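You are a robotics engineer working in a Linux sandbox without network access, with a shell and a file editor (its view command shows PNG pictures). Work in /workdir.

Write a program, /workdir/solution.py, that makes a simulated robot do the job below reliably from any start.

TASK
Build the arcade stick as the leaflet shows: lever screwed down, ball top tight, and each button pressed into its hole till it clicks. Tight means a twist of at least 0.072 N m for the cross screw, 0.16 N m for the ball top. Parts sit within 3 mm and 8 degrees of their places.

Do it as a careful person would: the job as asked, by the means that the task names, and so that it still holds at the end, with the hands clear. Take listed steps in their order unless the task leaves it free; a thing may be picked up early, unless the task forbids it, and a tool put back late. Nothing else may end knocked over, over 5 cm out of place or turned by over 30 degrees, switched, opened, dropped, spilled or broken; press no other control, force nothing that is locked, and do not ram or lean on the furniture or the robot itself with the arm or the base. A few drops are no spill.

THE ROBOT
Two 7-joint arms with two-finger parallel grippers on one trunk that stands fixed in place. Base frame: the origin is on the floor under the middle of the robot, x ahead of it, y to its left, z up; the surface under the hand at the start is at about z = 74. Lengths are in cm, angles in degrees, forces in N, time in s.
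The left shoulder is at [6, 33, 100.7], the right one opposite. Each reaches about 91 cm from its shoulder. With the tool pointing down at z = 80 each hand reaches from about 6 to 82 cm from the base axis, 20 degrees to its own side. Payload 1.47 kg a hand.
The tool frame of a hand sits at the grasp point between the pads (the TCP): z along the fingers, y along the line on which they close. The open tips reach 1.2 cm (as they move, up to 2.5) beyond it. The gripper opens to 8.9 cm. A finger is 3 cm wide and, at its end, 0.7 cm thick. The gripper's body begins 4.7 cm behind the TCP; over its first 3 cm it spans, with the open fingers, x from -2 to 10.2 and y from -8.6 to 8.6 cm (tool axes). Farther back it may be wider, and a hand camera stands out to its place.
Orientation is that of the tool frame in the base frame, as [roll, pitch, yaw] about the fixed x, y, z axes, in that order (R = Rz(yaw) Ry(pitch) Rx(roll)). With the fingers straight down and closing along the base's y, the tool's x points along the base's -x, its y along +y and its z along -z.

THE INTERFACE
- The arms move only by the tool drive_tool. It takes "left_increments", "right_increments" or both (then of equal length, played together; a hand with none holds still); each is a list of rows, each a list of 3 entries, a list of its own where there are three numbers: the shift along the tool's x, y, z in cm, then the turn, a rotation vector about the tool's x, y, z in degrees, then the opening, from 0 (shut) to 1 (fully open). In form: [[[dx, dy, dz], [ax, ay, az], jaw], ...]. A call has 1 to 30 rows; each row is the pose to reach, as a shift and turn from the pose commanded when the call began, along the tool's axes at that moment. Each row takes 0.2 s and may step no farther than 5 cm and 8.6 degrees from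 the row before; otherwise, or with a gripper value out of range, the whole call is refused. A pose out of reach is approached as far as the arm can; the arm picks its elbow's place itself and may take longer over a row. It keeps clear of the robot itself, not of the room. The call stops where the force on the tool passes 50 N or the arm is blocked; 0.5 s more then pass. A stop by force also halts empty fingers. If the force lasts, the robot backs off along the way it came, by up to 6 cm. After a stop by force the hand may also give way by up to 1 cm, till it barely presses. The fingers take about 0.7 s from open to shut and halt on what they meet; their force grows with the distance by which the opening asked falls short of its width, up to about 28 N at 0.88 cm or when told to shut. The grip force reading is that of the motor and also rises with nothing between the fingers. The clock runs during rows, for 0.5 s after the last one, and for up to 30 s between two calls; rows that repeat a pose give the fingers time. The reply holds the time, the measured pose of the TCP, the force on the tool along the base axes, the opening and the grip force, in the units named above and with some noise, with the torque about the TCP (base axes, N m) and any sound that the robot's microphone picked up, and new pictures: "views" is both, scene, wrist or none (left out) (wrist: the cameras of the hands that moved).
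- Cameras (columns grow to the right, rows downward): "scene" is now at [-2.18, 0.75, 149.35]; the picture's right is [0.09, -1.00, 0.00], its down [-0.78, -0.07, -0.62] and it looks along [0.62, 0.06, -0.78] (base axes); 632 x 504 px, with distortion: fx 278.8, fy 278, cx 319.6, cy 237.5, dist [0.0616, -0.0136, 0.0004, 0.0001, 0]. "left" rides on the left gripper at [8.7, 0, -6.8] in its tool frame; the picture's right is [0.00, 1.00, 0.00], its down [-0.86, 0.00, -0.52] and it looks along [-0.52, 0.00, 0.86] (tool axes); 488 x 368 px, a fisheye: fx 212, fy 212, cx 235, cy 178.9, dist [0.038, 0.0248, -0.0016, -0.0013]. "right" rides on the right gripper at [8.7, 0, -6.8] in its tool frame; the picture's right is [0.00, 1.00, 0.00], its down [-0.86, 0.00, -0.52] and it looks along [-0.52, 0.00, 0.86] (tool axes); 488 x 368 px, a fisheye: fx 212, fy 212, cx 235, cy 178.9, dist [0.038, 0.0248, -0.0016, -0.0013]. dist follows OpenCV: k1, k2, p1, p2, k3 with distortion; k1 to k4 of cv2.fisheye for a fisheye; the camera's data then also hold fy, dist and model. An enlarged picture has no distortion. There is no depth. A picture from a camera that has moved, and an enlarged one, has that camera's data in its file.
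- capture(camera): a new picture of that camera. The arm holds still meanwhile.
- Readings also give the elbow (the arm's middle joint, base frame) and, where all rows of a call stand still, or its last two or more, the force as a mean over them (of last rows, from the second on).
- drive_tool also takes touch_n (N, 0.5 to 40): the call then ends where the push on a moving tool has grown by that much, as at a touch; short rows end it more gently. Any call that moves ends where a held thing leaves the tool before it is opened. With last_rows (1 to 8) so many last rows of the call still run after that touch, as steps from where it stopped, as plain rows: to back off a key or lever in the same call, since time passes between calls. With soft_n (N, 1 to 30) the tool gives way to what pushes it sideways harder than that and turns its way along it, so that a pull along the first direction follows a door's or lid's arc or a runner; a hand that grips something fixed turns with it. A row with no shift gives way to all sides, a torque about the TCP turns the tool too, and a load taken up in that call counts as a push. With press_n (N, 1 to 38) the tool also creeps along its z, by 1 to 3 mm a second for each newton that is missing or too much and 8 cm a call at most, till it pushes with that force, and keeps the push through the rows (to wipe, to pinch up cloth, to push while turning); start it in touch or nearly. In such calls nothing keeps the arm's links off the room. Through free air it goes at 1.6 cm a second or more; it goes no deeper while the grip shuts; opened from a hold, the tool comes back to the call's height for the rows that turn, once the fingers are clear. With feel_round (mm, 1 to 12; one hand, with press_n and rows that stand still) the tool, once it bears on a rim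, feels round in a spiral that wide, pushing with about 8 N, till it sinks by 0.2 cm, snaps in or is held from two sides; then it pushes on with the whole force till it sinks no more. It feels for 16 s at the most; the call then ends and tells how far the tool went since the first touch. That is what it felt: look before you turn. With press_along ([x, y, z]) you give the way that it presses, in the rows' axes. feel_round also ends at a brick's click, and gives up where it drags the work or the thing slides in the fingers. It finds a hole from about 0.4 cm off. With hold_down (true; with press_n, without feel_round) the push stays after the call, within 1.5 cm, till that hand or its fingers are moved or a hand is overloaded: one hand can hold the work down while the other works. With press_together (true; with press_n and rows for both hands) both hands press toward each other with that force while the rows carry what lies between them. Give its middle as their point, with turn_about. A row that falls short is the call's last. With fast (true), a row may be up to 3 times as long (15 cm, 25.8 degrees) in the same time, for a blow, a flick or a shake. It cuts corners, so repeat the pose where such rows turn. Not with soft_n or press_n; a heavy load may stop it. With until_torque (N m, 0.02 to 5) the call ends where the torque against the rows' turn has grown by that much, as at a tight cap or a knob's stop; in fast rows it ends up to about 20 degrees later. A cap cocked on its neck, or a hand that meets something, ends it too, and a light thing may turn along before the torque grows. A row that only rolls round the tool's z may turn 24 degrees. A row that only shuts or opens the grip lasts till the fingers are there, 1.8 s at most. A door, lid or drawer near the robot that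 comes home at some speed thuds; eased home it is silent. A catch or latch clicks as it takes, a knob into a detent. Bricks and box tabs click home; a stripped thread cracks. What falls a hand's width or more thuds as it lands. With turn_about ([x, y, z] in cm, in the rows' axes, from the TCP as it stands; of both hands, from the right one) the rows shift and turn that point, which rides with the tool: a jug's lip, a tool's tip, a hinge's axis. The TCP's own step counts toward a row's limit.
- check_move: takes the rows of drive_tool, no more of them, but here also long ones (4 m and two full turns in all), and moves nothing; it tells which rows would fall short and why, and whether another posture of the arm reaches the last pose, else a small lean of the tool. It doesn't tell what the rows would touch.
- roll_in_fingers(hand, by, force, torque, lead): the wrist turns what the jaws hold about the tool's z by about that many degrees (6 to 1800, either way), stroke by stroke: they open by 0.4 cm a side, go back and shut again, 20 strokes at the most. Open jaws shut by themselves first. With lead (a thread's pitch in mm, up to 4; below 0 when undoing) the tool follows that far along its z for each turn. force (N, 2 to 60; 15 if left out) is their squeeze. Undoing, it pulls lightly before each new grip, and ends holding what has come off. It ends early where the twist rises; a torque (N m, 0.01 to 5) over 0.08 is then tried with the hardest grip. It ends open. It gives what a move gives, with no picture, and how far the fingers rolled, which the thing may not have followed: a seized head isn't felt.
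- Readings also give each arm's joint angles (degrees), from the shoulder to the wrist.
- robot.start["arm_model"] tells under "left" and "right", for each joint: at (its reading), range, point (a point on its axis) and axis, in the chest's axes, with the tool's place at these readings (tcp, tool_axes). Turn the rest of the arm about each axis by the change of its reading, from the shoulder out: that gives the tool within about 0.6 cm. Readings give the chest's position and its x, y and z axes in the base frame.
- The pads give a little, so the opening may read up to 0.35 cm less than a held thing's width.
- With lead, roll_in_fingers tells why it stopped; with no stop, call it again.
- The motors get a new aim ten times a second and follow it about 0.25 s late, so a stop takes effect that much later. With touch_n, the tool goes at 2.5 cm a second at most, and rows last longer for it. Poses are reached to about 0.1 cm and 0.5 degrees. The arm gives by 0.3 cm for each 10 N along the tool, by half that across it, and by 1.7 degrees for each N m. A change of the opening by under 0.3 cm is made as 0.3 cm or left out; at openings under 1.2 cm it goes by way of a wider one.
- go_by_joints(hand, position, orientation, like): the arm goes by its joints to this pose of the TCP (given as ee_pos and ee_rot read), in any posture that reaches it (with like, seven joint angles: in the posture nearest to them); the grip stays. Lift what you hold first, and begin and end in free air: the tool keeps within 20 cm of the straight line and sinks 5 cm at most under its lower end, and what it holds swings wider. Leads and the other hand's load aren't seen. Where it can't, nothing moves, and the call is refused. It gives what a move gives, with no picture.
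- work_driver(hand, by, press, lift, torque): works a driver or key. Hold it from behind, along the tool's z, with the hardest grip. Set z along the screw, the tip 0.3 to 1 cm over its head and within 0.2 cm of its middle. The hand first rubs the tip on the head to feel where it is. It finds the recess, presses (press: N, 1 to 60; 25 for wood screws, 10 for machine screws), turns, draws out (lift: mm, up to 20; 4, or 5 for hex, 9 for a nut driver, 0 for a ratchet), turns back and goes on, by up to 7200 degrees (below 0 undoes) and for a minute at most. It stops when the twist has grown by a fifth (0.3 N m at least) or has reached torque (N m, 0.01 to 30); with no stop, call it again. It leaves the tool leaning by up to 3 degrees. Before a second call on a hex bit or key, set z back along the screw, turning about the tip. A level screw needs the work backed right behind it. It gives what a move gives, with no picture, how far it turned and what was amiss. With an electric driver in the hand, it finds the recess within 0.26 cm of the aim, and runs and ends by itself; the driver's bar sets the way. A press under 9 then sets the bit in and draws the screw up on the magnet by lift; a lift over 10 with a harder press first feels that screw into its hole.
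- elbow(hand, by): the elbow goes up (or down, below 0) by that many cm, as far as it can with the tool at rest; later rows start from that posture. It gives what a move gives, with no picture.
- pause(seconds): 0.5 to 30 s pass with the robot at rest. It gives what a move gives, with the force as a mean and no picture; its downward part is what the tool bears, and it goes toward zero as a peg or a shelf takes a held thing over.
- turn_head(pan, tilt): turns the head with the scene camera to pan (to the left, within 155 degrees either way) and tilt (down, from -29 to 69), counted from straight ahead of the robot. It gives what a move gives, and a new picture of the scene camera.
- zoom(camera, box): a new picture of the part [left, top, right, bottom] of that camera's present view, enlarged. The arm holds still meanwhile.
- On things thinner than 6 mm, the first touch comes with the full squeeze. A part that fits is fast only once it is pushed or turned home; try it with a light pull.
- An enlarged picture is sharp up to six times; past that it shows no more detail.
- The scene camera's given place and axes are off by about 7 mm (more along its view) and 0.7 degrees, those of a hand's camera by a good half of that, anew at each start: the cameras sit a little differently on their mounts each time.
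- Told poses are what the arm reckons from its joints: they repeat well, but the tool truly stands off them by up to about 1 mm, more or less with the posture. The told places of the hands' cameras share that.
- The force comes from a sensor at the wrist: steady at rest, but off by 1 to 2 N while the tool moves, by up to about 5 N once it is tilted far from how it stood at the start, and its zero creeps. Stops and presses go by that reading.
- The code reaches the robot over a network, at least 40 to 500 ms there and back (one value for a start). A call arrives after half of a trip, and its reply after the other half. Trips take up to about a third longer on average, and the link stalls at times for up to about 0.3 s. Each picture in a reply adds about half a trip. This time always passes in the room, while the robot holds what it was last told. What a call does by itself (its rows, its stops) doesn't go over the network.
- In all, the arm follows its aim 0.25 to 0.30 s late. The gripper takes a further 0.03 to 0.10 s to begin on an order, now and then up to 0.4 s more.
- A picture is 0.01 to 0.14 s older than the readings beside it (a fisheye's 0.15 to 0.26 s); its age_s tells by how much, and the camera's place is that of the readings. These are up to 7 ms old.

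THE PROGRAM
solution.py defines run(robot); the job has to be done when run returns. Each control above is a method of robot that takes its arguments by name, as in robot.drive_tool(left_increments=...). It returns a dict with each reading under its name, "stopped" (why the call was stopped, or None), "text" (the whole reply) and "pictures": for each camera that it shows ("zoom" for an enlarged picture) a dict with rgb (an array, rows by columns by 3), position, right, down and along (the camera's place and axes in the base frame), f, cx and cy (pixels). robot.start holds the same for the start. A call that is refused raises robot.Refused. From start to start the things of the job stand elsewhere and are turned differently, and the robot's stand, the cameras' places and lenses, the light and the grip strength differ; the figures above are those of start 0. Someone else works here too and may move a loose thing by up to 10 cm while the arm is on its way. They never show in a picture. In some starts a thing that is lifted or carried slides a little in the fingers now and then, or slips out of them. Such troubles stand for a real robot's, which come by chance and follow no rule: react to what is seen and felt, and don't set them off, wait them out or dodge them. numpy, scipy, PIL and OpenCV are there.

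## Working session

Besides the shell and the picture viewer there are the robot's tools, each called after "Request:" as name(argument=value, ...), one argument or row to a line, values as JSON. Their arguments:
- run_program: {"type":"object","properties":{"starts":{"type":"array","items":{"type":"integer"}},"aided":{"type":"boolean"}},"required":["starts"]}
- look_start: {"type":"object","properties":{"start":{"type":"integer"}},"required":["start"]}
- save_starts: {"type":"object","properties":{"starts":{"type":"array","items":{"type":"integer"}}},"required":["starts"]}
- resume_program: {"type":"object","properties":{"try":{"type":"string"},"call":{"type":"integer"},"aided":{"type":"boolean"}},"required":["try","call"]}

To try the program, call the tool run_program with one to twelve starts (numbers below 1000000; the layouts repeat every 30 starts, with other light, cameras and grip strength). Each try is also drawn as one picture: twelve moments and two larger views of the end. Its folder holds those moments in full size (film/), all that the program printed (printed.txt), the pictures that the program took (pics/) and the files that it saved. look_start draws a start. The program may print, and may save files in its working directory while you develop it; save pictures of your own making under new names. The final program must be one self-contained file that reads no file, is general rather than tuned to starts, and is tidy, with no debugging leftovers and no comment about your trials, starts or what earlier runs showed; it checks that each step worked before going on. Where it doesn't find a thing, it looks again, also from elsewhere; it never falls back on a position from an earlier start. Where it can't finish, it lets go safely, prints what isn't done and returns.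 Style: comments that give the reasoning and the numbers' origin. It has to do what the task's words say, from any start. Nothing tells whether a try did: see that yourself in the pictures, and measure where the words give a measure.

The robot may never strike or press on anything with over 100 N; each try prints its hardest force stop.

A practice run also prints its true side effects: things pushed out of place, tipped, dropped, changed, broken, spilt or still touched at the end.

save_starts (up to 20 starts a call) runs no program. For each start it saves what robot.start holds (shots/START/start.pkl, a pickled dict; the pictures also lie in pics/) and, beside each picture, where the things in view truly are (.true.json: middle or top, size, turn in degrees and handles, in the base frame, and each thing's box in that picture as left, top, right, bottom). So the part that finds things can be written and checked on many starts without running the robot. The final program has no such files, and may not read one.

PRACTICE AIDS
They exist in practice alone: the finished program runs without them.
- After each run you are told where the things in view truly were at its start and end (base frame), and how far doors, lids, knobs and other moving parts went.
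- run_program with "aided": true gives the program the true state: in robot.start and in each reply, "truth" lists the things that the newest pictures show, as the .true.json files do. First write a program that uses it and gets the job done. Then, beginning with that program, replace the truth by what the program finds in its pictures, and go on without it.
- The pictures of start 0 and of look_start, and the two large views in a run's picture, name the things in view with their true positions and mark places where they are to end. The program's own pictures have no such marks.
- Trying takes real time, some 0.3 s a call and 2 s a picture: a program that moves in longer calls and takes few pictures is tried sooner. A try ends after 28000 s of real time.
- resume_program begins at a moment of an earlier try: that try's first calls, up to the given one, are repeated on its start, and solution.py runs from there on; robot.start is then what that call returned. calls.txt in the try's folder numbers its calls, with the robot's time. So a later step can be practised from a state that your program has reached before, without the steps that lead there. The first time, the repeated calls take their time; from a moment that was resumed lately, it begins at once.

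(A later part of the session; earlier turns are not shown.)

```bash
cd /workdir/dev && cat p6_handling.py
```

```text
# ---------------------------------------------------------------- taking, carrying and setting down

class Grip:
    """A way to take a part: its `point` comes to lie at `hold` in the tool frame.

    The fingers come down from `rise` above, `opening` apart, and should then read `width`. The tool
    may have any of `facings` (counted from the part's x or from the way that it tilts, each at its
    cost) and of `leans`. For a `low` part the fingertips have to stand on what it lies on.
    """

    def __init__(self, point, hold, opening, width, facings, leans=(0,), rise=4.0, costs=0.0, low=False):
        self.point, self.hold = np.array(point, float), np.array(hold, float)
        self.opening, self.width, self.facings, self.leans = opening, width, facings, leans
        self.rise, self.costs, self.low = rise, costs, low

    def poses(self, origin, axes, lean):
        yaw = bearing(axes[:, 2]) if 30 < tilt_of(axes) < 150 else bearing(axes[:, 1]) - 90
        tools = np.array([tool_axes(yaw + facing, lean) for facing in self.facings])
        return origin + axes @ self.point - tools @ self.hold, tools

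    def snug(self):
        """This grip for a tight corner: the angles come in finer steps, and the fingers pass the part by only 0.35."""
        facings = np.add.outer(self.facings, (-5, 0, 5)).ravel()
        opening = self.opening if self.low else self.width + 0.7        # a screw that lies askew needs it all
        return Grip(self.point, self.hold, opening, self.width, facings, range(min(self.leans), max(self.leans) + 1, 5),
                    self.rise, np.repeat(self.costs + np.zeros(len(self.facings)), 3), self.low)


ALL_ROUND = range(0, 360, 15)
FAR_LEANS = (0, 15, 30, 45, 60)     # each 15 degrees add about 5 cm of reach
# Round parts are held near the pads' lowest corner, so that a leaning hand still brings them far down.
RIM_HOLD = (-0.6, 0, 1.7)
# A screw is held by its head in that very corner, where its shank can swing clear of the pads.
HEAD_HOLD = (-1.12, 0, 2.09)


def button_grip(name, leans):
    flange = 2 * BUTTON_HOLES[name][1] + 0.3
    return Grip(2.62 * UP, RIM_HOLD, flange + 1.3, flange, ALL_ROUND, leans)


# The grips by which things can be put into their places (the red end of the driver's bar would hide its bit) ...
FITTING_GRIPS = {
    'lever': Grip(2.35 * UP, tip_reach(PLATE_WIDTH) * UP, 5.8, PLATE_WIDTH, (90, 270), rise=6.5),
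    'driver': Grip(19.6 * UP, (0, 0, 0), 6.2, DRIVER_SIDE, (90, 270), rise=8.5, costs=np.array([0, 3])),
    'washer': Grip(-0.1 * UP, RIM_HOLD, 5.0, 3.7, ALL_ROUND, (0, 10, 20, 30)),
    'ball': Grip((0, 0, 0), 1.5 * UP, 5.0, 3.36, ALL_ROUND, rise=4.5),
    **{name: Grip(0.15 * UP, HEAD_HOLD, 2.2, 0.88, (0,), low=True) for name in SCREWS},
    **{name: button_grip(name, (0, 10, 20, 30, 40)) for name in BUTTON_HOLES}}
# ... and the freer ones by which they can be fetched to where those are possible.
ASKEW = np.arange(-45, 46, 15)
MOVING_GRIPS = {
    'lever': Grip(5.6 * UP, (-0.4, 0, 1.8), 2.6, 0.9, ALL_ROUND, FAR_LEANS),
    'washer': FITTING_GRIPS['washer'],
    'ball': Grip((0, 0, 0), (-0.2, 0, 1.9), 5.0, 3.36, ALL_ROUND, FAR_LEANS, rise=4.5),
    **{name: Grip(0.15 * UP, HEAD_HOLD, 2.4, 0.88, np.r_[ASKEW, ASKEW + 180], FAR_LEANS,
                  costs=np.tile(np.abs(ASKEW) / 30, 2), low=True) for name in SCREWS},
    **{name: button_grip(name, FAR_LEANS) for name in BUTTON_HOLES}}
# A button that has rolled up against something can only be taken by its ends.
END_TO_END = Grip(BUTTON_HEIGHT / 2 * UP, (-0.8, 0, 1.7), 4.4, BUTTON_HEIGHT, (90, 270), (-20, *FAR_LEANS))
# So can a screw that lies along a wall. In either corner of the pads, the fingers pass it by only 0.3.
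WALL_GRIPS = [Grip(-0.49 * UP, (x, 0, 2.14), 3.0, 1.8, np.r_[ASKEW[2:5] + 90, ASKEW[2:5] - 90],
                   costs=np.tile([1, 0, 1], 2), low=True) for x in (-1.2, 1.2)]
WALL_GRIPS += [Grip(0.15 * UP, (x, 0, 2.09), 2.4, 0.88, np.r_[ASKEW, ASKEW + 180], low=True) for x in (-1.2, 1.2)]


def turning_grip(name, tilt):
    """A grip across the plane in which a part is tilted, so that leaning the hand turns the part up."""
    if name == 'ball':
        point, width = 0, FITTING_GRIPS[name].width
    elif name == 'lever':       # by whichever is uppermost: the body, the plate or the shaft
        point, width = {115: (1.2, LEVER_BODY), 135: (3.1, PLATE_WIDTH)}.get(tilt, (5.7, 0.9))
    elif name in SCREWS:
        point, width = (-1.2, 0.47) if tilt == 180 else (0.15, 0.88)        # by the shank, or the head
    elif tilt == 180:
        point, width = 0.85, 2 * BUTTON_HOLES[name][1] - 0.05     # by the body, above the flange
    else:
        point, width = 2.62, FITTING_GRIPS[name].width
    # Beyond these leans the camera or the wrist comes down on the table.
    return Grip(point * UP, (0, 0, 2.2 if name in SCREWS else 1.9), width + 1.6, width, (0, 180), range(-40, 61, 5))


def grip_for(bench, name, grips):
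    """The grip from this table, unless the part lies so that it needs another."""
    grip, (origin, axes) = grips[name], bench.pose(name)
    tilt = KINDS[name].nearest_rest(axes)
    if name != 'ball' and tilt != KINDS[name].needed:
        return turning_grip(name, tilt)
    height = (origin + axes @ grip.point - bench.floor(origin))[2]
    if (name == 'washer' or name in BUTTON_HOLES) and height < 0.9:
        return Grip(grip.point, (tip_reach(grip.width) - height) * UP, grip.opening, grip.width, ALL_ROUND, low=True)
    return grip


def merits(hand, positions, tools, width, rise, load=NOTHING, skip=()):
    """How good each of these working poses is, with the way down to it; minus infinity if it can't be had."""
    # The fingertips may be meant to touch down, so the pose itself is judged 0.45 higher.
    clear = np.minimum(hand.rate(positions + 0.45 * UP, tools, width, skip=skip),
                       hand.rate(positions + rise * UP, tools, width, load, skip) - 0.5)
    away = (positions - hand.arm.shoulder)[:, :2]
    outward = (unit(away) * unit(tools[:, :2, 0])).sum(1)
    stretch = np.maximum(np.linalg.norm(away, axis=1) - 55, 0)
    # Leaning outward by over 20 degrees takes the wrist through its straight posture, where it may flip.
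    flip = np.maximum((unit(away) * tools[:, :2, 2]).sum(1) - 0.35, 0)
    flat = np.maximum(tools[:, 2, 2] + 0.7, 0)      # beyond 45 degrees the wrist comes low
    return np.where(clear > 0.3, np.minimum(clear, 1.5) + 0.3 * outward - 0.02 * stretch - 3 * flip - 5 * flat, -np.inf)


class Targets:
    """Poses at any of which a part may be let go, coming down from `rise` above; each may have a bonus."""

    def __init__(self, origins, axes, rise, bonus=0.0):
        self.origins, self.axes, self.rise, self.bonus = np.broadcast_to(origins, (len(axes), 3)), axes, rise, bonus

    def merits(self, hand, held):
        return self.bonus + merits(hand, *held.tool_poses(self.origins, self.axes), held.grip.opening, self.rise,
                                   held.spheres(), [held.name])

    def approach(self, hand):
        """Carries the held part over the best of the poses, and returns that."""
        merit = self.merits(hand, hand.held)
        for k in np.argsort(-merit)[:12]:
            if merit[k] > -np.inf and hand.travel(*hand.held.tool_poses(self.origins[k] + self.rise * UP, self.axes[k]), self.rise):
                return self.origins[k], self.axes[k]
        raise Failed(f'the {hand.held.name} cannot be carried to its place')


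def best_way(bench, name, grip, targets):
    """The grip with the hand, lean and facing by which a part is best taken to a target; None if there is none."""
    origin, axes = bench.pose(name)
    best, way = -np.inf, None
    for hand in bench.hands:
        for lean in grip.leans:
            positions, tools = grip.poses(origin, axes, lean)
            taking = merits(hand, positions, tools, grip.opening, grip.rise, skip=[name]) - grip.costs - abs(lean) / 40
            for place, tool in bench.gripped:       # if the part is still here, that way has not worked
                taking -= (level_gap(place, origin) < 3) * np.exp(-np.linalg.norm(turn_of(tool.T @ tools), axis=1) / 30)
            # From opposite sides a tilted part is turned in opposite ways; otherwise all facings carry alike.
            for k in np.argsort(-taking)[:2 if len(taking) == 2 else 1]:
                if taking[k] > -np.inf:
                    held = Held(name, grip, (origin - positions[k]) @ tools[k], tools[k].T @ axes, 0)
                    merit = taking[k] + targets.merits(hand, held).max()
                    if merit > best:
                        best, way = merit, (grip, hand, lean, k)
    return way


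def close_on(bench, name, grip, hand, lean, k):
    """Looks at a thing once more, comes down round it and shuts the fingers on it."""
    def pose(rise):
        positions, tools = grip.poses(*bench.pose(name), lean)
        return positions[k] + rise * UP, tools[k]

    bench.gripped.append(pose(0))
    from_above = bench.in_sight(hand.camera.eyes(*pose(grip.rise))[None], name)[0]
    if not from_above and bench.peer(hand, name):
        bench.sight(hand, name)
    hand.opening = grip.opening
    hand.go(*pose(grip.rise), grip.rise)
    if from_above:
        bench.sight(hand, name, focus=pose(-2)[0] if name == 'case' else None)
    hand.move(*pose(grip.rise - 0.5))
    # Stretched far, the arm may be 0.3 wrong about its height, so for a low part the fingers go on till they touch.
    position, tool = pose(0)
    beyond, slowly, touch_n, leeway = (0.4, 0.9, 3, 0.6) if grip.low else (0, 0.1, 5, 0.45)
    hand.lower(position - beyond * UP, tool, slowly, touch_n)
    if hand.position[2] - position[2] > leeway:
        raise Failed(f'the fingers met something on the way down to the {name}')
    if abs(hand.set_opening(0) - grip.width) > 0.33:
        hand.set_opening(grip.opening)
        raise Failed(f'the fingers did not get hold of the {name}')


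def lift(bench, name, grip, hand, lean, k):
    origin, axes = bench.pose(name)
    tilt = KINDS[name].nearest_rest(axes)
    if grip.low:        # the fingertips stand on what it lies on, at whatever height the arm reckons that
        origin = origin + (hand.position - grip.poses(origin, axes, lean)[0][k]) * UP
    if name in BUTTON_HOLES and tilt == 0:      # the pads set a cocked button straight
        straight = tipped(bearing(axes[:, 1]) - 90, 0)
        origin, axes = origin + (axes - straight) @ grip.point, straight
    origin, axes = hand.to_tool(origin), hand.axes.T @ axes
    origin[1] -= (origin + axes @ grip.point)[1]        # the fingers have centred it
    hand.held = Held(name, grip, origin, axes, tilt)
    bench.forget(name)
    if hand.shift(grip.rise * UP, step=0.5, touch_n=15):
        let_go(hand, grip.rise)
    if not hand.check_hold():
        raise Failed(f'the {name} did not come up with the hand')
    return hand


def take(bench, name, grip, targets):
    """Takes a part so that it can be carried to one of the targets. Returns the hand; None if there is no way."""
    for _ in range(4):
        way = best_way(bench, name, grip, targets)
        if way is None:
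            break
        with contextlib.suppress(NoWay):        # the next choice shuns the pose that could not be got to
            close_on(bench, name, *way)
            return lift(bench, name, *way)
    return None


def let_go(hand, rise):
    """Opens just enough to free the part, and goes straight up."""
    hand.part_with()
    hand.set_opening(hand.width + 0.9)
    hand.shift(rise * UP, step=1.0)


def resting_places(bench, name, user, tilt, drop=0.0):
    """Targets for a part at this tilt, `drop` above free spots of the table where the hand `user` can take it upright."""
    kind = KINDS[name]
    spots = np.array([(x, y, TABLE + drop) for x in range(36, 67, 3) for y in range(-36, 37, 3)], float)
    # The taller a thing is, the more room the hand needs beside it.
    free = np.min([block.level_distance(spots) - 0.3 * (block.top - TABLE) for block in bench.room.blocks([name])], 0)
    reach = np.linalg.norm((spots - user.arm.shoulder)[:, :2], axis=1)
    bonus = np.where((free > kind.size + 1) & (reach > 33) & (reach < 62), np.minimum(free - kind.size, 7) / 3, -np.inf)
    bonus -= 0.02 * np.abs(reach - 50)
    origins, axes, bonuses = [], [], []
    for _ in range(8):
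        spot, outward = spots[bonus.argmax()], bearing(spots[bonus.argmax()] - user.arm.shoulder)
        # A screw is taken facing its head, and the wrist can't face the shoulder.
        for yaw in range(-120, 121, 30) if name in SCREWS else range(0, 360, 30):
            for column, value in zip((origins, axes, bonuses), (*kind.resting(spot, outward + yaw, tilt), bonus.max())):
                column.append(value)
        bonus[np.linalg.norm(spots - spot, axis=1) < 8] = -np.inf
    return Targets(np.array(origins), np.array(axes), 4.0, np.array(bonuses))


def set_down(bench, hand, targets):
    """Lowers the held part onto one of these resting places, and lets it go."""
    held, early = hand.held, []
    for _ in range(3):
        origin, axes = targets.approach(hand)
        position, tool = held.tool_poses(origin - 0.3 * UP, axes)
        hand.lower(position, tool, slowly=1.6 if held.name in SCREWS else 1.0, touch_n=3)
        short = hand.position[2] - position[2]
        # An early touch may be on something unseen. If it is as early at another spot, the part has slid in the fingers.
        if short < 1.7 or any(abs(short - before) < 0.4 for before in early):
            let_go(hand, held.grip.rise)
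            bench.put(held.name, origin, axes)
            return
        early.append(short)
        hand.shift(targets.rise * UP)
        targets.bonus = np.where(np.linalg.norm(targets.origins - origin, axis=1) < 5, -np.inf, targets.bonus)
    raise Failed(f'no spot is free for the {held.name}')


def carry_over(bench, name, grip, targets):
    """Takes a part to one of these resting places. False if there is no way."""
    hand = take(bench, name, grip, targets)
    if hand:
        set_down(bench, hand, targets)
        if name != 'ball' and tilt_of(bench.pose(name)[1]) > 30:     # on its side it may have rolled
            bench.inspect(name, bench.middle(name), span=2.0)
    return hand is not None


def shunt(bench, name, user):
    """Moves a part, as it lies, to a free spot within the upright reach of the hand `user`. False if there is no way."""
    tilt = KINDS[name].nearest_rest(bench.pose(name)[1])
    grips, targets = [grip_for(bench, name, MOVING_GRIPS)], resting_places(bench, name, user, tilt)
    if name in BUTTON_HOLES and tilt == 85:
        grips.append(END_TO_END)
    if name in SCREWS and tilt == 80:
        grips += WALL_GRIPS
    return any(carry_over(bench, name, grip, targets) for grip in grips + [grip.snug() for grip in grips])


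def push_case_from(bench, name):
    """Pushes the case 1.5 away from a part that lies too near a wall for the fingers. False if there is no way."""
    origin, axes = bench.pose('case')
    place, half = ((bench.middle(name) - origin) @ axes)[:2], np.array([CASE_LENGTH, CASE_WIDTH]) / 2
    gaps = np.abs(place) - half
    if not 0 < gaps.max() < 4:
        return False
    outward = axes[:, gaps.argmax()] * np.sign(place[gaps.argmax()])
    # The shut fingers come down 3.5 from the wall, to 1.2 below its top, and so pass over the part.
    tips = origin + axes[:, :2] @ np.clip(place, 1 - half, half - 1) + 4.5 * outward - 1.2 * UP
    tools = np.array([tool_axes(facing, lean) for lean in (0, 15, 30) for facing in ALL_ROUND])
    starts = tips - tip_reach(0) * tools[:, :, 2]
    merit = np.array([np.minimum(merits(hand, starts, tools, 0, 3), merits(hand, starts - 4 * outward, tools, 0, 3, skip=['case']))
                      for hand in bench.hands]) - 5 * tools[:, 2, 2]        # the more upright the better
    if merit.max() == -np.inf:
        return False
    side, k = np.unravel_index(merit.argmax(), merit.shape)
    hand = bench.hands[side]
    hand.opening = 0
    hand.go(starts[k] + 3 * UP, tools[k], 3)
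    met_wall = not hand.lower(starts[k], tools[k], slowly=1.0, touch_n=5) and hand.shift(-3 * outward, step=0.2, touch_n=5)
    if met_wall:
        hand.shift(-2.5 * outward, step=0.3)        # the arm and the fingers give by 1 before it slides
        hand.shift(1.5 * outward)
        bench.put('case', origin - outward, axes)
    hand.shift(3 * UP)
    if bench.peer(hand, 'case'):
        bench.sight(hand, 'case', span=2)
    return bool(met_wall)


def make_room(bench, name, user):
    """Moves the case or the nearest loose part away from a part that no hand can get at. False if there is no way."""
    gaps = {other: level_gap(bench.middle(other), bench.middle(name))
            for other in MOVING_GRIPS if other in bench.poses and other not in (name, *bench.placed)}
    return push_case_from(bench, name) or any(shunt(bench, other, user) for other in sorted(gaps, key=gaps.get) if gaps[other] < 9)


def turn_over(bench, name, user, goal):
    """Sets a part down at the tilt `goal`, which may differ from its own by 100 degrees. False if there is no way."""
    origin, axes = bench.pose(name)
    tilt = KINDS[name].nearest_rest(axes)
    # Held by its shank, a screw is too thin to be set right down by a leaning hand.
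    targets = resting_places(bench, name, user, goal, drop=1.2 if name in SCREWS else 0)
    # Standing on an end, it can be tipped in any direction.
    yaws = bearing(origin - user.arm.shoulder) + np.array([0, 40, -40, 80, -80])
    for turned in [axes] if tilt % 180 else [tipped(yaw, tilt_of(axes)) for yaw in yaws]:
        bench.put(name, origin, turned)
        if carry_over(bench, name, turning_grip(name, tilt), targets):
            return True
    return False


def fetch(bench, name, targets):
    """Takes a part by its fitting grip, first turning it up or moving it if need be. Returns the hand."""
    user, needed = bench.nearer_hand(targets.origins[0]), KINDS[name].needed
    for _ in range(7):
        if name != 'ball' or bench.circle_ball():
            tilt = KINDS[name].nearest_rest(bench.pose(name)[1])
            halfway = {115: 80, 135: 47}.get(tilt) if name == 'lever' else 85
            if tilt == needed:
                hand = take(bench, name, grip_for(bench, name, FITTING_GRIPS), targets)
                if hand:
                    return hand
            elif turn_over(bench, name, user, needed if tilt - needed <= 100 else halfway):
                continue
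        if name not in MOVING_GRIPS or not (shunt(bench, name, user) or make_room(bench, name, user)):
            break
    raise Failed(f'the {name} cannot be taken so that it reaches its place')


# ---------------------------------------------------------------- putting one thing into another

class WouldNotGoIn(Failed):
    """A part met something at every try."""


class Mating:
    """How a part goes in: its leading point `tip` is taken `depth` past the mouth, and is in from `enough` on.

    The mouth is looked at with the tip `up` above it and `back` from the camera, clear of the line of sight.
    The way down ends at a push of `force`. A part that sits firmly in the fingers can then `feel` its way in.
    """

    def __init__(self, tip, depth, enough, up, back, yaws=ALL_ROUND, force=4, feel=False):
        self.tip, self.depth, self.enough, self.force = tip * UP, depth, enough, force
        self.up, self.back, self.yaws, self.feel = up, back, yaws, feel

    def targets(self, mouth, axes):
        return Targets(mouth - self.depth * UP - self.tip, turn(np.outer(self.yaws, UP)) @ axes, self.depth + 2.5)


# Where to try after a miss, along and across the fingers: the cameras are least sure along them.
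NUDGES = 0.1 * np.array([(0, 0), (0, 0), (1, 0), (-1, 0), (0, 0.8), (0, -0.8), (2, 0), (-2, 0),
                         (1, 1), (-1, -1), (1, -1), (-1, 1)])


def line_up(bench, hand, mating, mouth, aim):
    """Looks at the held part and at the mouth. Returns the tool's pose that puts the tip into the mouth."""
    held, (point, axes) = hand.held, mouth()
    _, target = mating.targets(point, axes).approach(hand)
    yaw = target @ axes.T
    bench.sight_held(hand)
    position, tool = held.tool_poses(point - mating.tip, target)
    if not hand.travel(position + mating.up * UP - mating.back * heading(bearing(tool[:, 0])), tool):
        hand.go(position + 2.5 * UP, tool)
    point, axes = aim()
    return held.tool_poses(point - mating.tip, yaw @ axes)


def insert(bench, hand, mating, mouth, aim):
    """Lowers the held part into place. mouth() gives the mouth's pose as it is known, aim() after a new look."""
    for nudge in NUDGES:
        position, tool = line_up(bench, hand, mating, mouth, aim)
        position = position + nudge @ [heading(bearing(tool[:, 0]) + a) for a in (0, 90)]
        hand.move(position + max(hand.position[2] - position[2], 0.6) * UP, tool)
        hand.move(position + 0.45 * UP, tool, step=0.7)
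        hand.lower(position - mating.depth * UP, tool, slowly=mating.depth + 0.33, touch_n=mating.force)
        for _ in range(2 * mating.feel):        # twice, for the washer has a shoulder to pass on the shaft
            if -0.5 < position[2] - hand.position[2] <= mating.enough:
                hand.hold(press_n=5, feel_round=4, press_along=(-UP @ hand.axes).tolist())
        if position[2] - hand.position[2] > mating.depth + 0.2:     # the fingers have come down on something
            hand.move(at_height(hand.position, position[2] - mating.depth), step=0.5)
        if position[2] - hand.position[2] > mating.enough:
            return
        hand.move(at_height(hand.position, position[2] + 2.5))
    raise WouldNotGoIn(f'the {hand.held.name} would not go in')
```

```bash
cd /workdir/dev && cat p7_steps.py
```

```text
# ---------------------------------------------------------------- bringing the case within reach

# The driver stands on the left, and with it in its hand the left arm reaches 66 from its shoulder.
# Pressing a button takes an upright hand, which reaches 72. A little is kept in hand on both.
DRIVING_REACH, PRESSING_REACH = 64.5, 69.5
DRIVER_BERTH = 14       # the hand, turning the ball, sweeps 12 round the lever

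# The case is pinched between a side of the square hole and the wall next to it, 1.6 deep.
PINCHES = ([Grip((-8, y, 0), (tip_reach(FULL_OPEN) - 1.6) * UP, FULL_OPEN, 7.26, (0, 180), (0, 8)) for y in (-5.37, 5.37)]
           + [Grip((-12.12, 0, 0), (tip_reach(6.4) - 1.6) * UP, 6.4, 4.76, (90, 270), (0, 8))])


def reach_to_spare(bench, origins, axes):
    """By how much all the work on the case would lie within reach, for each of these places of it."""
    def gaps(points, place):
        return np.linalg.norm((origins[:, None] + np.array(points) @ axes.T - place)[..., :2], axis=2)

    holes = [hole for hole, _ in BUTTON_HOLES.values()]
    nearer = np.minimum(*(gaps(holes, hand.arm.shoulder) for hand in bench.hands))
    return np.min([DRIVING_REACH - gaps(SCREW_HOLES, bench.left.arm.shoulder).max(1), PRESSING_REACH - nearer.max(1),
                   gaps([SQUARE_HOLE], bench.middle('block'))[:, 0] - DRIVER_BERTH], 0)


def best_pinch(bench, shift, skip):
    """The grip, hand, lean and facing by which the case is best slid by `shift`; None if there is none."""
    best, way = -np.inf, None
    for grip in PINCHES:
        for hand in bench.hands:
            for lean in grip.leans:
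                positions, tools = grip.poses(*bench.pose('case'), lean)
                merit = np.min([merits(hand, positions + share * shift, tools, grip.opening, grip.rise, skip=['case', *skip])
                                for share in np.linspace(0, 1, 4)], 0) - lean / 8 + 0.1 * grip.width
                if merit.max() > best:
                    best, way = merit.max(), (grip, hand, lean, merit.argmax())
    return way


def plan_slide(bench):
    """The least slide that brings the case within reach, and the loose parts that lie in its way."""
    origin, axes = bench.pose('case')
    corners = np.array([(1, 1), (1, -1), (-1, 1), (-1, -1)]) * [CASE_LENGTH / 2, CASE_WIDTH / 2]
    rim = np.vstack([rectangle(origin, CASE_LENGTH, CASE_WIDTH, axes, 14)[:, 0], origin + corners @ axes[:, :2].T])
    shifts = np.array([(x, y, 0) for x in range(-30, 7) for y in range(-20, 21)], float)
    shifts = shifts[(reach_to_spare(bench, origin + shifts, axes) > 1.5) & (shifts[:, 0] + rim[:, 0].min() > 30)]
    swept = rim + np.linspace(0, 1, 12)[:, None, None, None] * shifts[:, None]
    cost, in_way = np.linalg.norm(shifts, axis=1), {}
    for name, blocks in bench.room.items():
        if name != 'case':
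            gaps = np.min([block.level_distance(swept).min(2) for block in blocks], 0)
            in_way[name] = gaps.min(0) < np.minimum(2.5, gaps[0] - 0.3)
            cost = cost + np.where(in_way[name], 10 if name in MOVING_GRIPS else np.inf, 0)     # a part to move costs as much as 10 cm
    for k in np.argsort(cost)[:12]:
        names = [name for name in in_way if in_way[name][k]]
        if cost[k] < np.inf and best_pinch(bench, shifts[k], names):
            return shifts[k], names
    return None, []


def bring_case_within_reach(bench):
    for _ in range(3):
        origin, axes = bench.pose('case')
        if reach_to_spare(bench, origin[None], axes)[0] > 0:
            return
        shift, in_way = plan_slide(bench)
        if shift is None:
            return      # the margins are generous, so the work may still go where the case is
        for name in in_way:
            bench.room['path'] = [Block(origin + share * shift, TABLE, CASE_LENGTH, CASE_WIDTH, bearing(axes[:, 0]), 1.5)
                                  for share in np.linspace(0, 1, 5)]
            try:
                if not shunt(bench, name, bench.nearer_hand(bench.middle(name) + bench.seat(name)[0])):
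                    raise Failed(f'the {name} cannot be moved out of the way of the case')
            finally:
                del bench.room['path']
        way = best_pinch(bench, shift, ())
        if way is None:
            raise Failed('the case cannot be taken hold of')
        grip, hand = way[:2]
        close_on(bench, 'case', *way)
        start = hand.position
        hand.shift(shift, step=0.7)
        origin, axes = bench.pose('case')
        bench.put('case', origin + (hand.position - start) * [1, 1, 0], axes)
        hand.set_opening(grip.opening)
        hand.shift(8 * UP * (level_gap(hand.position, hand.arm.shoulder) < 66) + 4 * UP)
        # The pinch is off the middle, so the case may have turned in it on the way.
        bench.sight(hand, 'case', span=4, focus=bench.seat('lever')[0] + 3 * UP)


# ---------------------------------------------------------------- the leaflet's steps

def on_case(bench, hand, point):
    """The two functions that `insert` needs for a mouth at this point of the case's frame."""
    def mouth():
        origin, axes = bench.pose('case')
        return origin + axes @ point, axes

    def aim():
        bench.sight(hand, 'case', focus=at_height(mouth()[0], CASE_TOP))
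        return mouth()
    return mouth, aim


def fit_part(bench, name, mating, point):
    """Fetches a part and lowers it into the mouth at this point of the case. Returns the hand, still shut."""
    origin, axes = bench.pose('case')
    hand = fetch(bench, name, mating.targets(origin + axes @ point, axes))
    insert(bench, hand, mating, *on_case(bench, hand, point))
    return hand


def leave_seated(bench, hand):
    """Lets a part go, and checks that it has dropped into its seat."""
    name = hand.held.name
    let_go(hand, hand.held.grip.rise)
    hand.set_opening(FULL_OPEN)
    if not bench.confirm(hand, name):
        raise Failed(f'the {name} has not dropped into its place')


def set_lever_in(bench, name):
    # The fingertips stand out 0.65 under the plate, so the lever drops by that much.
    mating = Mating(0, 2.3, 1.6, up=2.5, back=4, yaws=(0, 180), feel=True)
    leave_seated(bench, fit_part(bench, name, mating, SQUARE_HOLE))


def stand_screw_up(bench, hand):
    """Swings a screw from across the fingers to along them, by leaning its shank on a wall of the case.

    The head stays 0.7 above the case's edge and a little over a shank's radius outside it, while the hand
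    turns from a lean of 50 degrees to upright. The screw turns between the pads at about 4 N. A millimetre
    more or less to the wall makes some 10 degrees, and too much can't be undone, so it goes by steps and measures.
    """
    if bench.peer(hand, 'lever'):       # all this is done at the lever's end, away from the open holes
        bench.sight(hand, 'case', focus=bench.middle('lever') + 5 * bench.pose('case')[1][:, 0])
    walls = [(np.array([side * CASE_LENGTH / 2, along, 0]), 90 - 90 * side) for side in (-1, 1) for along in range(-6, 7, 3)]
    walls += [(np.array([along, side * CASE_WIDTH / 2, 0]), 90 * side) for side in (-1, 1) for along in range(-12, 13, 3)]

    def pose(wall, lean, out, up):
        (point, angle), (origin, axes) = wall, bench.pose('case')
        tool = tool_axes(bearing(axes[:, 0]) + angle, lean)
        return origin + axes @ (point + out * heading(angle)) + up * UP - tool @ head, tool

    head = hand.held.origin + hand.held.axes @ hand.held.grip.point
    merit = np.min([merits(hand, *map(np.array, zip(*(pose(wall, lean, 1.5, 0.7) for wall in walls))), hand.width, 3, skip=['case'])
                    for lean in (50, 25, 0)], 0)
    merit -= 0.04 * np.array([level_gap(point, SQUARE_HOLE) for point, _ in walls])
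    best = [walls[k] for k in np.argsort(-merit)[:6] if merit[k] > -np.inf]
    wall = next((wall for wall in best if hand.travel(*pose(wall, 50, 2.5, 3.5), 3)), None)
    if wall is None:
        raise Failed('no wall of the case is free to stand the screw up on')
    held = hand.held

    def slant():
        return math.degrees(math.atan2(held.axes[0, 2], -held.axes[2, 2]))

    for gap in (0.36, 0.17, 0.06, -0.05):       # once at rest it sticks, and the arm gives by 0.2 before it turns again
        head, lean = held.origin + held.axes @ held.grip.point, min(50, slant() - 15)
        hand.move(*pose(wall, lean, 1.6, 2), about=head)
        hand.move(*pose(wall, lean, 1.6, 0.7))
        hand.move(*pose(wall, lean, gap + 0.15, 0.7), step=0.3)
        hand.move(*pose(wall, 0, gap, 0.7), about=head)
        hand.move(*pose(wall, 0, 1.5, 0.7))
        hand.move(*pose(wall, 0, 1.5, 3.5))
        swing = turn([0, slant(), 0])
        held.origin, held.axes = head + swing @ (held.origin - head), swing @ held.axes
        bench.sight_held(hand)
        if slant() < 12:
            return
    raise Failed('the screw would not stand up in the fingers')


def set_screw_in(bench, name):
    point, (origin, axes) = SEATS[name], bench.pose('case')
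    # The screw will be swung by about 75 degrees between the fingers, which the plan has to allow for.
    slanted = np.array([tipped(yaw, 75) for yaw in ALL_ROUND])
    hand = fetch(bench, name, Targets(origin + axes @ point + 0.8 * UP, slanted, 3.5))
    stand_screw_up(bench, hand)
    mouth, sight_case = on_case(bench, hand, point)

    def aim():
        hole, axes = sight_case()
        view = hand.camera.look(hole, 1.5)
        _, hole, _ = search(view, PLATE_HOLE, [(hole, axes)], 0.25, 0.02)
        hole, _, share = settle([view], PLATE_HOLE, hole, axes, 0.1 * LEVEL, [], (0.05, 0.03))
        return (hole, axes) if share > LEAST_SHARE else mouth()

    insert(bench, hand, Mating(-SCREW_LENGTH, 0.75, 0.5, up=1.6, back=0.8), mouth, aim)
    # Let go before it stands on the thread, which is about 0.87 down, it may topple.
    hand.shift(-0.3 * UP, step=0.1, touch_n=3)
    leave_seated(bench, hand)


def drive_screw(bench, name):
    if name not in bench.placed:
        set_screw_in(bench, name)
    # A screw that stands loose in its hole has the top of its head 0.95 above the plate.
    mating, point = Mating(0, 0, 0, up=1.6, back=0.8, yaws=range(0, 360, 30)), SEATS[name] + 0.95 * UP
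    origin, axes = bench.pose('case')
    hand = bench.left if bench.left.held else bench.right if bench.right.held else fetch(
        bench, 'driver', mating.targets(origin + axes @ point, axes))
    for nudge in 2.5 * NUDGES[1:6]:
        position, tool = line_up(bench, hand, mating, *on_case(bench, hand, point))
        position = position + nudge @ [heading(bearing(tool[:, 0]) + a) for a in (0, 90)]
        hand.move(position + 1.2 * UP, tool)
        hand.move(position + 0.7 * UP, tool)
        # The driver's own clutch lets go at 0.3 N m or more, well over the 0.072 that are asked for.
        hand.heard = ''
        reply = hand.read(bench.robot.work_driver(hand=hand.name, by=7200, press=12, lift=4))
        hand.move(at_height(hand.position, position[2] + 2.5), tool)
        if 'twist' in str(reply['stopped']) and 'click' in hand.heard:
            return
    bench.placed.remove(name)       # the bit may have flicked it out, so it has to be looked for
    raise Failed(f'the {name} could not be driven home')


def put_driver_back(bench):
    for hand in bench.hands:
        if hand.held and hand.held.name == 'driver':
            def mouth():
                origin, axes = bench.pose('block')
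                return origin + BLOCK_HEIGHT * UP, axes if axes[:, 1] @ bench.green_side > 0 else turn(180 * UP) @ axes

            def aim():
                bench.sight(hand, 'block')
                return mouth()

            depth = TABLE + BLOCK_HEIGHT - DRIVER_TIP
            insert(bench, hand, Mating(0, depth + 0.1, depth - 0.5, up=2.5, back=2.5, yaws=(0,), force=9), mouth, aim)
            pose = hand.held.pose(hand)
            let_go(hand, 7)
            bench.put('driver', *pose)


SHAFT_TOP = SEATS['lever'] + LEVER_HEIGHT * UP


def put_washer_on(bench, name):
    # It is let go 1.6 above its seat, where leaning fingers still clear the screws' heads.
    leave_seated(bench, fit_part(bench, name, Mating(-0.2, 2.1, 1.4, up=2, back=3, feel=True), SHAFT_TOP))


def grip_ball_on_shaft(bench):
    """Shuts a hand on the ball where the thread begins, which is 0.45 inside its hole. Returns the hand."""
    origin, axes = bench.pose('ball')
    if level_gap(origin, bench.seat('ball')[0]) < 0.5:
        way = best_way(bench, 'ball', FITTING_GRIPS['ball'], Targets(origin, np.array([tipped(yaw, 0) for yaw in ALL_ROUND]), 1.0))
        if way is None:
            raise Failed('the ball top cannot be reached on the shaft')
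        close_on(bench, 'ball', *way)
        return way[1]
    try:
        hand = fit_part(bench, 'ball', Mating(-BALL_FLAT, 0.7, 0.28, up=2, back=3), SHAFT_TOP)
    except WouldNotGoIn:
        # Its hole may lie askew, yet too low to be seen. A quarter turn brings it into view.
        free_hands(bench)
        turn_over(bench, 'ball', bench.nearer_hand(bench.middle('ball')), 85)
        raise
    hand.part_with()
    return hand


def screw_ball_on(bench, name):
    hand = grip_ball_on_shaft(bench)
    bench.forget(name)
    for _ in range(4):
        # 0.16 N m are asked for; the rest covers the error of the wrist's sensor.
        reply = hand.read(bench.robot.roll_in_fingers(hand=hand.name, by=1800, force=15, torque=0.25, lead=1.0))
        if 'twist' in str(reply['stopped']):
            break
    hand.set_opening(5)
    hand.shift(4.5 * UP)
    if 'twist' not in str(reply['stopped']) or not bench.confirm(hand, name):
        raise Failed('the ball top did not screw down')


def set_button_in(bench, name):
    # Its foot is rounded off by 0.4, so from about that depth on it finds its way. It is let go with the
    # fingertips 1 above the case, over the caps of its neighbours.
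    leave_seated(bench, fit_part(bench, name, Mating(0, 0.8, 0.35, up=2, back=3, force=5), BUTTON_HOLES[name][0]))


def press_button(bench, name):
    cap = bench.seat(name)[0] + BUTTON_HEIGHT * UP
    tools = np.array([tool_axes(facing) for facing in ALL_ROUND])
    positions = np.tile(cap + tip_reach(0) * UP, (len(tools), 1))
    options = [(merit - 0.02 * level_gap(hand.position, cap), hand, tool)
               for hand in bench.hands for merit, tool in zip(merits(hand, positions, tools, 0, 3), tools)]
    merit, hand, tool = max(options, key=lambda option: option[0])
    if merit == -np.inf:
        raise Failed(f'the {name} button is out of reach')
    hand.opening, hand.heard = 0, ''
    hand.go(positions[0] + 3 * UP, tool, 3.5)
    hand.lower(positions[0] - 0.5 * UP, tool, slowly=1.2, touch_n=4)
    if not -0.45 < hand.position[2] - positions[0, 2] < 0.7:
        raise Failed(f'the {name} button is not under the fingers')
    # Push fits take up to about 35 N; the arm gives 0.3 cm for 10 N, so the last steps add 4 N each.
    for force in (15, 26, 33, 38, None, None):
        if 'snap' in hand.heard or 'click' in hand.heard:
            break
        if force:
            hand.hold(6, press_n=force)
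        elif hand.force[2] < 42:
            hand.shift(-0.12 * UP)
    hand.shift(3 * UP)
    if 'snap' not in hand.heard and 'click' not in hand.heard:
        raise Failed(f'the {name} button did not click')


# ---------------------------------------------------------------- the whole job

def free_hands(bench):
    """After a mishap: backs off, and puts away whatever is still held."""
    for hand in bench.hands:
        hand.check_hold()
        if hand.position[2] < 100:
            hand.shift(4 * UP, touch_n=10)
        if hand.held and hand.held.name == 'driver':
            put_driver_back(bench)
        elif hand.held:
            if hand.held.name in SCREWS:
                hand.held.origin, hand.held.axes = hand.held.as_taken       # on its tip it mostly topples by itself
            set_down(bench, hand, resting_places(bench, hand.held.name, hand, hand.held.tilt))


SEATING_STEPS = (set_lever_in, set_screw_in, put_washer_on, set_button_in)


def mishaps(bench):
    """What a step can end in. A fit that has nothing to go on raises a ValueError."""
    return Failed, ValueError, bench.robot.Refused


def persist(bench, step, *arguments):
    """Does a step. After a mishap it frees the hands, looks the table over again and starts the step anew."""
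    mishap = None
    for _ in range(6):
        try:
            if mishap:
                try:
                    free_hands(bench)
                except Failed:
                    bench.survey()
                    free_hands(bench)
                if step != Bench.survey:
                    bench.survey()
            if step in SEATING_STEPS and arguments[0] in bench.placed:
                return None     # it has fallen right into its place
            return step(bench, *arguments)
        except mishaps(bench) as failure:
            mishap = failure
            print(f'Setback: {mishap}.')
    raise mishap


def run(robot):
    bench = Bench(robot)
    steps = [('find the parts', Bench.survey), ('bring the case within reach', bring_case_within_reach),
             ('set the lever in', set_lever_in, 'lever')]
    steps += [(f'set the {name} in', set_screw_in, name) for name in SCREWS]
    steps += [(f'drive the {name}', drive_screw, name) for name in SCREWS]
    steps += [('put the driver back', put_driver_back), ('put the washer on', put_washer_on, 'washer'),
              ('screw the ball top on', screw_ball_on, 'ball')]
    for name in BUTTON_HOLES:
        steps += [(f'set the {name} button in', set_button_in, name), (f'press the {name} button home', press_button, name)]
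    try:
        while steps:
            persist(bench, *steps[0][1:])
            steps.pop(0)
        print('The arcade stick is built.')
    except mishaps(bench):
        print('Not done: ' + '; '.join(step[0] for step in steps) + '.')
        try:
            free_hands(bench)
        except mishaps(bench) as failure:
            print(f'Still in the hand: {failure}.')
    for hand in bench.hands:
        with contextlib.suppress(Failed):
            hand.rest()
```

```bash
cd /workdir; ls runs | grep 059; for s in 321 303 302; do echo == $s; ls runs/059_start$s | grep -c pkl; ls runs/059_start$s | grep inspect | head -60 | tr '\n' ' '; done; cat dev/t_dev.py | head -120
```

```text
059_start302
059_start303
059_start306
059_start307
059_start320
059_start321
== 321
161
m002_inspect_red.jpg m003_inspect_ball.jpg m004_inspect_firstscrew.jpg m005_inspect_firstscrew.jpg m006_inspect_firstscrew.jpg m007_inspect_secondscrew.jpg m008_inspect_secondscrew.jpg m009_inspect_secondscrew.jpg m010_inspect_secondscrew.jpg m011_inspect_secondscrew.jpg m012_inspect_secondscrew.jpg m019_inspect_firstscrew.jpg m020_inspect_firstscrew.jpg m023_inspect_red.jpg m024_inspect_ball.jpg m025_inspect_firstscrew.jpg m026_inspect_firstscrew.jpg m027_inspect_secondscrew.jpg m028_inspect_secondscrew.jpg m029_inspect_secondscrew.jpg m030_inspect_secondscrew.jpg m031_inspect_secondscrew.jpg m032_inspect_secondscrew.jpg m033_inspect_secondscrew.jpg m034_inspect_secondscrew.jpg m035_inspect_secondscrew.jpg m036_inspect_secondscrew.jpg m037_inspect_secondscrew.jpg m038_inspect_secondscrew.jpg m041_inspect_red.jpg m042_inspect_ball.jpg m043_inspect_firstscrew.jpg m044_inspect_firstscrew.jpg m045_inspect_firstscrew.jpg m046_inspect_firstscrew.jpg m047_inspect_firstscrew.jpg m048_inspect_firstscrew.jpg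 m049_inspect_firstscrew.jpg m050_inspect_firstscrew.jpg m051_inspect_firstscrew.jpg m052_inspect_firstscrew.jpg m053_inspect_firstscrew.jpg m054_inspect_secondscrew.jpg m055_inspect_secondscrew.jpg m056_inspect_secondscrew.jpg m057_inspect_secondscrew.jpg m058_inspect_secondscrew.jpg m059_inspect_secondscrew.jpg m061_inspect_red.jpg m062_inspect_ball.jpg m063_inspect_firstscrew.jpg m064_inspect_firstscrew.jpg m065_inspect_firstscrew.jpg m066_inspect_firstscrew.jpg m067_inspect_firstscrew.jpg m068_inspect_firstscrew.jpg m069_inspect_firstscrew.jpg m070_inspect_firstscrew.jpg m071_inspect_firstscrew.jpg m072_inspect_secondscrew.jpg == 303
132
m002_inspect_red.jpg m003_inspect_ball.jpg m004_inspect_firstscrew.jpg m005_inspect_firstscrew.jpg m006_inspect_secondscrew.jpg m007_inspect_secondscrew.jpg m017_inspect_red.jpg m018_inspect_ball.jpg m019_inspect_firstscrew.jpg m020_inspect_firstscrew.jpg m021_inspect_firstscrew.jpg m022_inspect_firstscrew.jpg m023_inspect_secondscrew.jpg m024_inspect_secondscrew.jpg m025_inspect_secondscrew.jpg m026_inspect_secondscrew.jpg m027_inspect_secondscrew.jpg m028_inspect_secondscrew.jpg m029_inspect_secondscrew.jpg m030_inspect_secondscrew.jpg m031_inspect_secondscrew.jpg m032_inspect_secondscrew.jpg m035_inspect_red.jpg m036_inspect_ball.jpg m037_inspect_firstscrew.jpg m038_inspect_firstscrew.jpg m039_inspect_firstscrew.jpg m040_inspect_firstscrew.jpg m041_inspect_firstscrew.jpg m042_inspect_firstscrew.jpg m043_inspect_firstscrew.jpg m044_inspect_firstscrew.jpg m045_inspect_firstscrew.jpg m046_inspect_firstscrew.jpg m047_inspect_firstscrew.jpg m048_inspect_secondscrew.jpg m049_inspect_secondscrew.jpg m050_inspect_secondscrew.jpg m051_inspect_secondscrew.jpg m052_inspect_secondscrew.jpg m053_inspect_secondscrew.jpg m054_inspect_secondscrew.jpg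 m056_inspect_red.jpg m057_inspect_ball.jpg m058_inspect_firstscrew.jpg m059_inspect_firstscrew.jpg m060_inspect_firstscrew.jpg m061_inspect_firstscrew.jpg m062_inspect_firstscrew.jpg m063_inspect_firstscrew.jpg m064_inspect_firstscrew.jpg m065_inspect_firstscrew.jpg m066_inspect_firstscrew.jpg m067_inspect_firstscrew.jpg m068_inspect_firstscrew.jpg m069_inspect_secondscrew.jpg m070_inspect_secondscrew.jpg m071_inspect_secondscrew.jpg m072_inspect_secondscrew.jpg m073_inspect_secondscrew.jpg == 302
163
m002_inspect_red.jpg m003_inspect_ball.jpg m004_inspect_firstscrew.jpg m005_inspect_firstscrew.jpg m006_inspect_secondscrew.jpg m007_inspect_secondscrew.jpg m019_inspect_red.jpg m020_inspect_ball.jpg m021_inspect_firstscrew.jpg m022_inspect_firstscrew.jpg m023_inspect_secondscrew.jpg m024_inspect_secondscrew.jpg m025_inspect_secondscrew.jpg m026_inspect_secondscrew.jpg m027_inspect_secondscrew.jpg m028_inspect_secondscrew.jpg m029_inspect_secondscrew.jpg m030_inspect_secondscrew.jpg m031_inspect_secondscrew.jpg m032_inspect_secondscrew.jpg m033_inspect_secondscrew.jpg m035_inspect_firstscrew.jpg m036_inspect_firstscrew.jpg m039_inspect_red.jpg m040_inspect_ball.jpg m041_inspect_firstscrew.jpg m042_inspect_firstscrew.jpg m043_inspect_firstscrew.jpg m044_inspect_firstscrew.jpg m045_inspect_firstscrew.jpg m046_inspect_firstscrew.jpg m047_inspect_firstscrew.jpg m048_inspect_firstscrew.jpg m049_inspect_firstscrew.jpg m050_inspect_firstscrew.jpg m051_inspect_firstscrew.jpg m052_inspect_firstscrew.jpg m053_inspect_secondscrew.jpg m054_inspect_secondscrew.jpg m055_inspect_secondscrew.jpg m056_inspect_secondscrew.jpg m057_inspect_secondscrew.jpg m058_inspect_secondscrew.jpg m059_inspect_secondscrew.jpg m060_inspect_secondscrew.jpg m061_inspect_secondscrew.jpg m062_inspect_secondscrew.jpg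 m063_inspect_secondscrew.jpg m064_inspect_secondscrew.jpg m066_inspect_red.jpg m067_inspect_ball.jpg m068_inspect_firstscrew.jpg m069_inspect_firstscrew.jpg m070_inspect_firstscrew.jpg m071_inspect_firstscrew.jpg m072_inspect_firstscrew.jpg m073_inspect_firstscrew.jpg m074_inspect_firstscrew.jpg m075_inspect_secondscrew.jpg m076_inspect_secondscrew.jpg 

# ================= dev instrumentation (never in the final file)
import sys, pickle, time, traceback, os, functools
np.set_printoptions(precision=2, suppress=True, linewidth=170)
TRUTH = {}; DEV = dict(n=0, calls=0, bench=None, clock=0, last=None, t0=time.time())
TN = {'case':'arcade stick case','block':'tool block','rack':'screw holder','washer':'dust washer','lever':'joystick lever','ball':'ball top','driver':'electric cross screwdriver',**{n:n+' push button' for n in BUTTON_HOLES}}
TC = {'case':(0.15,0,-2.6),'block':(0,0,3.5),'rack':(0,0,1.65),'washer':(0,0,-.1),'lever':(0,0,3.7),'ball':(0,0,0),'driver':(0,0,15.3),**{n:(0,0,1.57) for n in BUTTON_HOLES},**{n:(0,0,-.48) for n in SCREWS}}
def note(reply):
    t = reply.get('truth') or []
    t = t['things'] if isinstance(t, dict) else t
    for x in t:
        if x['name'] != 'cross screw': TRUTH[x['name']] = x
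    if t: TRUTH['screws'] = [x for x in t if x['name'] == 'cross screw'] or TRUTH.get('screws', [])
    DEV['clock'] = reply.get('clock', DEV['clock'])
    return reply
def err(name, o, A):
    c = o + A @ TC[name]
    x = min(TRUTH.get('screws', []), key=lambda s: np.linalg.norm(c - s['centre']), default=None) if name in SCREWS else TRUTH.get(TN[name])
    if not x: return f'at {c}'
    s = f"err {c - x['centre']} tilt {math.degrees(math.acos(min(1, A[2,2]))):.1f}/{x.get('tilt')}"
    if name == 'driver' and 'electric cross screwdriver shaft' in TRUTH and level_gap(TRUTH['electric cross screwdriver shaft']['pivot'], x['centre']) < 2: s += f" tip {o - TRUTH['electric cross screwdriver shaft']['pivot']}"
    if KINDS[name].period and name not in SCREWS: s += f" yaw {wrap(bearing(A[:,0]) - x['yaw'], KINDS[name].period):.1f}"
    return s
_print = print
def log(*a):
    with open('log.txt', 'a') as f: _print(f"[{DEV['calls']} {DEV['clock']:.0f}s]", *a, file=f)
def print(*a):
    log(*a); text = ' '.join(map(str, a)); _print(text[:90] if 'Traceback' not in text else text[-500:])
    if text.startswith('Setback'):
        if sys.exc_info()[0] not in (None, Failed): log(traceback.format_exc())
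        DEV['setbacks'] = DEV.get('setbacks', 0) + 1
        if DEV['setbacks'] >= MOST_SETBACKS: raise SystemExit
MOST_SETBACKS = 4
class Spy:
    def __init__(self, robot): self._r = robot; self.start = robot.start; self.Refused = robot.Refused
    def __getattr__(self, k):
        f = getattr(self._r, k)
        def g(**kw):
            try: r = note(f(**kw))
            except self.Refused as e: log('REFUSED', k, e, kw if k == 'go_by_joints' else '', [h.joints for h in DEV['bench'].hands]); raise
            DEV['calls'] += 1
            st = r.get('stopped')
            if 'out of reach' in r['text'] or 'fall short' in r['text']: log(' short', k, [l for l in r['text'].split('\n') if 'out of reach' in l or 'fall short' in l][0][-150:])
            if k == 'go_by_joints' and min(h.position[0] for h in DEV['bench'].hands if h.name == kw['hand']) > 31: log(' joints from afar', kw['hand'])
            if k in ('work_driver', 'roll_in_fingers'): log(k, '|', st, '|', r.get('heard'), r.get('turned'), '|', [l for l in r['text'].split('\n') if not l.startswith(('clock','left_','right_','chest','head','heard','stopped','turned'))])
            elif 'feel_round' in kw: log('  feel', [l for l in r['text'].split('\n') if 'first touch' in l], str(st)[28:70])
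            elif r.get('heard') or (st and 'as much as was asked' not in st): log('!!', k, st, r.get('heard'))
            return r
        return g
_settle = settle
def settle(views, solid, origin, axes, *a, **k):
    r = _settle(views, solid, origin, axes, *a, **k); DEV['last'] = (views, solid, r, origin); return r
def mark(tag):
    views, solid, (o, A, q), o0 = DEV['last']
    for v in views[:2]:
        im = np.ascontiguousarray(v.rgb.astype(np.uint8)[:, :, ::-1]); out, seen, _ = solid.outline(o, A, v, True)
        for p in v.project(out[seen, 0]):
            if np.abs(p).max() < 5000: cv2.circle(im, tuple(np.round(p * 16).astype(int)), 14, (0, 255, 0), -1, cv2.LINE_AA, 4)
        DEV['n'] += 1; name = f"{DEV['n']:03d}_{tag.replace(' ', '')}"
        cv2.imwrite(f'm{name}.jpg', im)
        d = dict(v.__dict__); d['rgb'] = d['rgb'].astype(np.uint8)
        pickle.dump((d, o, A, o0, dict(TRUTH)), open(f'v{name}.pkl', 'wb'))
    return f"#{DEV['n']} q {q:.2f}"
def after(owner, fname, fn):
    f = getattr(owner, fname) if owner else globals()[fname]
    @functools.wraps(f)
    def g(*a, **k):
        r = None
        try:
            r = f(*a, **k); return r
        finally:
            try: fn(r, *a, **k)
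            except Exception as e: print('log error', fname, repr(e))
    setattr(owner, fname, g) if owner else globals().__setitem__(fname, g)
after(Bench, 'sight', lambda r, b, h, n, *a, **k: log(' sight', h.name[0], n, mark('sight_' + n), err(n, *DEV['last'][2][:2])))
after(Bench, 'fit_held', lambda r, h: log(' held', h.held.name, mark('held_' + h.held.name), 'hold', r[1] + r[2] @ h.held.grip.point, 'z', r[2][:, 2], err(h.held.name, *DEV['last'][2][:2])))
Bench.fit_held = staticmethod(Bench.fit_held)
after(Bench, 'specks_on_case', lambda r, b, n, v, near: log(' on case', n, np.array(r[:4]).reshape(-1, 3)[:, :2].round(1).tolist()))
after(Bench, 'seen_seated', lambda r, b, h, n: log(' seat', n, r, 'h', round(DEV['last'][2][0][2] - b.seat(n)[0][2], 2), mark('seat_' + n), err(n, *DEV['last'][2][:2])))
after(Bench, 'inspect', lambda r, b, n, p, *a, **k: log(' inspect', n, p, r, mark('inspect_' + n), err(n, *b.poses[n]) if r else ''))
after(Bench, 'circle_ball', lambda r, b: log(' circle', r, err('ball', *b.poses['ball']), round(bearing(b.poses['ball'][1][:, 2]))))
def _surveyed(r, b):
    bad = []
    for n in KINDS:
        x = TRUTH.get(TN.get(n))
        if n not in b.poses: bad.append(n + ' MISSING')
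        elif x and level_gap(b.poses[n][0], x['centre']) > .7: bad.append(n + ' ' + err(n, *b.poses[n]))
    log(' survey', bad)
after(Bench, 'survey', _surveyed)
after(None, 'close_on', lambda r, b, n, g, h, lean, k: log(' grip', n, h.name[0], 'lean', lean, 'reach', round(level_gap(h.position, h.arm.shoulder)), 'w', h.width, 'at', h.position))
after(None, 'plan_slide', lambda r, b: log(' slide', r))
after(None, 'set_down', lambda r, b, h, t: log(' set down', h.position))
after(Hand, "lower", lambda r, h, p, A, *a, **k: (r or h.held) and log('  lower', 'touch' if r else 'free', 'off', h.position - p, 'F', h.force))
def _rested(r, h):
    if not r:
        log(' REST FAILED', h.name, h.joints, h.position)
        pickle.dump((h.name, h.joints, h.position, h.axes, h.width, h.opening, {k: [b.__dict__ for b in v] for k, v in h.room.items()}), open(f"rest{DEV['calls']}.pkl", 'wb'))
after(Hand, 'rest', _rested)
after(Hand, 'travel', lambda r, h, p, A, s=0: r and abs(h.joints[4] - h.arm.upright_postures(p[None], A[None])[0][0][4]) > 90 and log(' flipped', h.name, h.joints, h.arm.polar(p, A).round()))
_persist = persist
def persist(bench, step, *a):
    DEV['bench'] = bench
    log('STEP', step.__name__, *a, f"(real {time.time() - DEV['t0']:.0f})")
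    state = dict(poses=bench.poses, room={k: [b.__dict__ for b in v] for k, v in bench.room.items() if k == 'leaflet'}, placed=bench.placed, surveys=bench.surveys, green=bench.green_side, calls=DEV['calls'],
                 hands=[(h.opening, h.camera.error, h.camera.mount, h.held and (h.held.name, h.held.origin, h.held.axes)) for h in bench.hands],
                 start={k: v for k, v in bench.robot.start.items() if k in ('arm_model', 'chest position')},
                 lens={k: {a: (b if a != 'rgb' else np.zeros(b.shape[:2] + (0,))) for a, b in p.items()} for k, p in bench.robot.start['pictures'].items()})
    DEV['step'] = DEV.get('step', -1) + 1
    pickle.dump(state, open(f"s{DEV['step']:02d}.pkl", 'wb'))
    if DEV['step'] < RESUME[0]: return
    if DEV['step'] >= STOP_AT: raise SystemExit
    return _persist(bench, step, *a)
RESUME = (0, None); STOP_AT = 99
_run = run; _init = Bench.__init__
def _revive(self, robot):
    st = RESUME[1]
    if st:
        now = robot.pause(seconds=.5); robot.start = {**now, **st['start'], 'pictures': st['lens']}; DEV['calls'] = st['calls'] + 1
    _init(self, robot)
```

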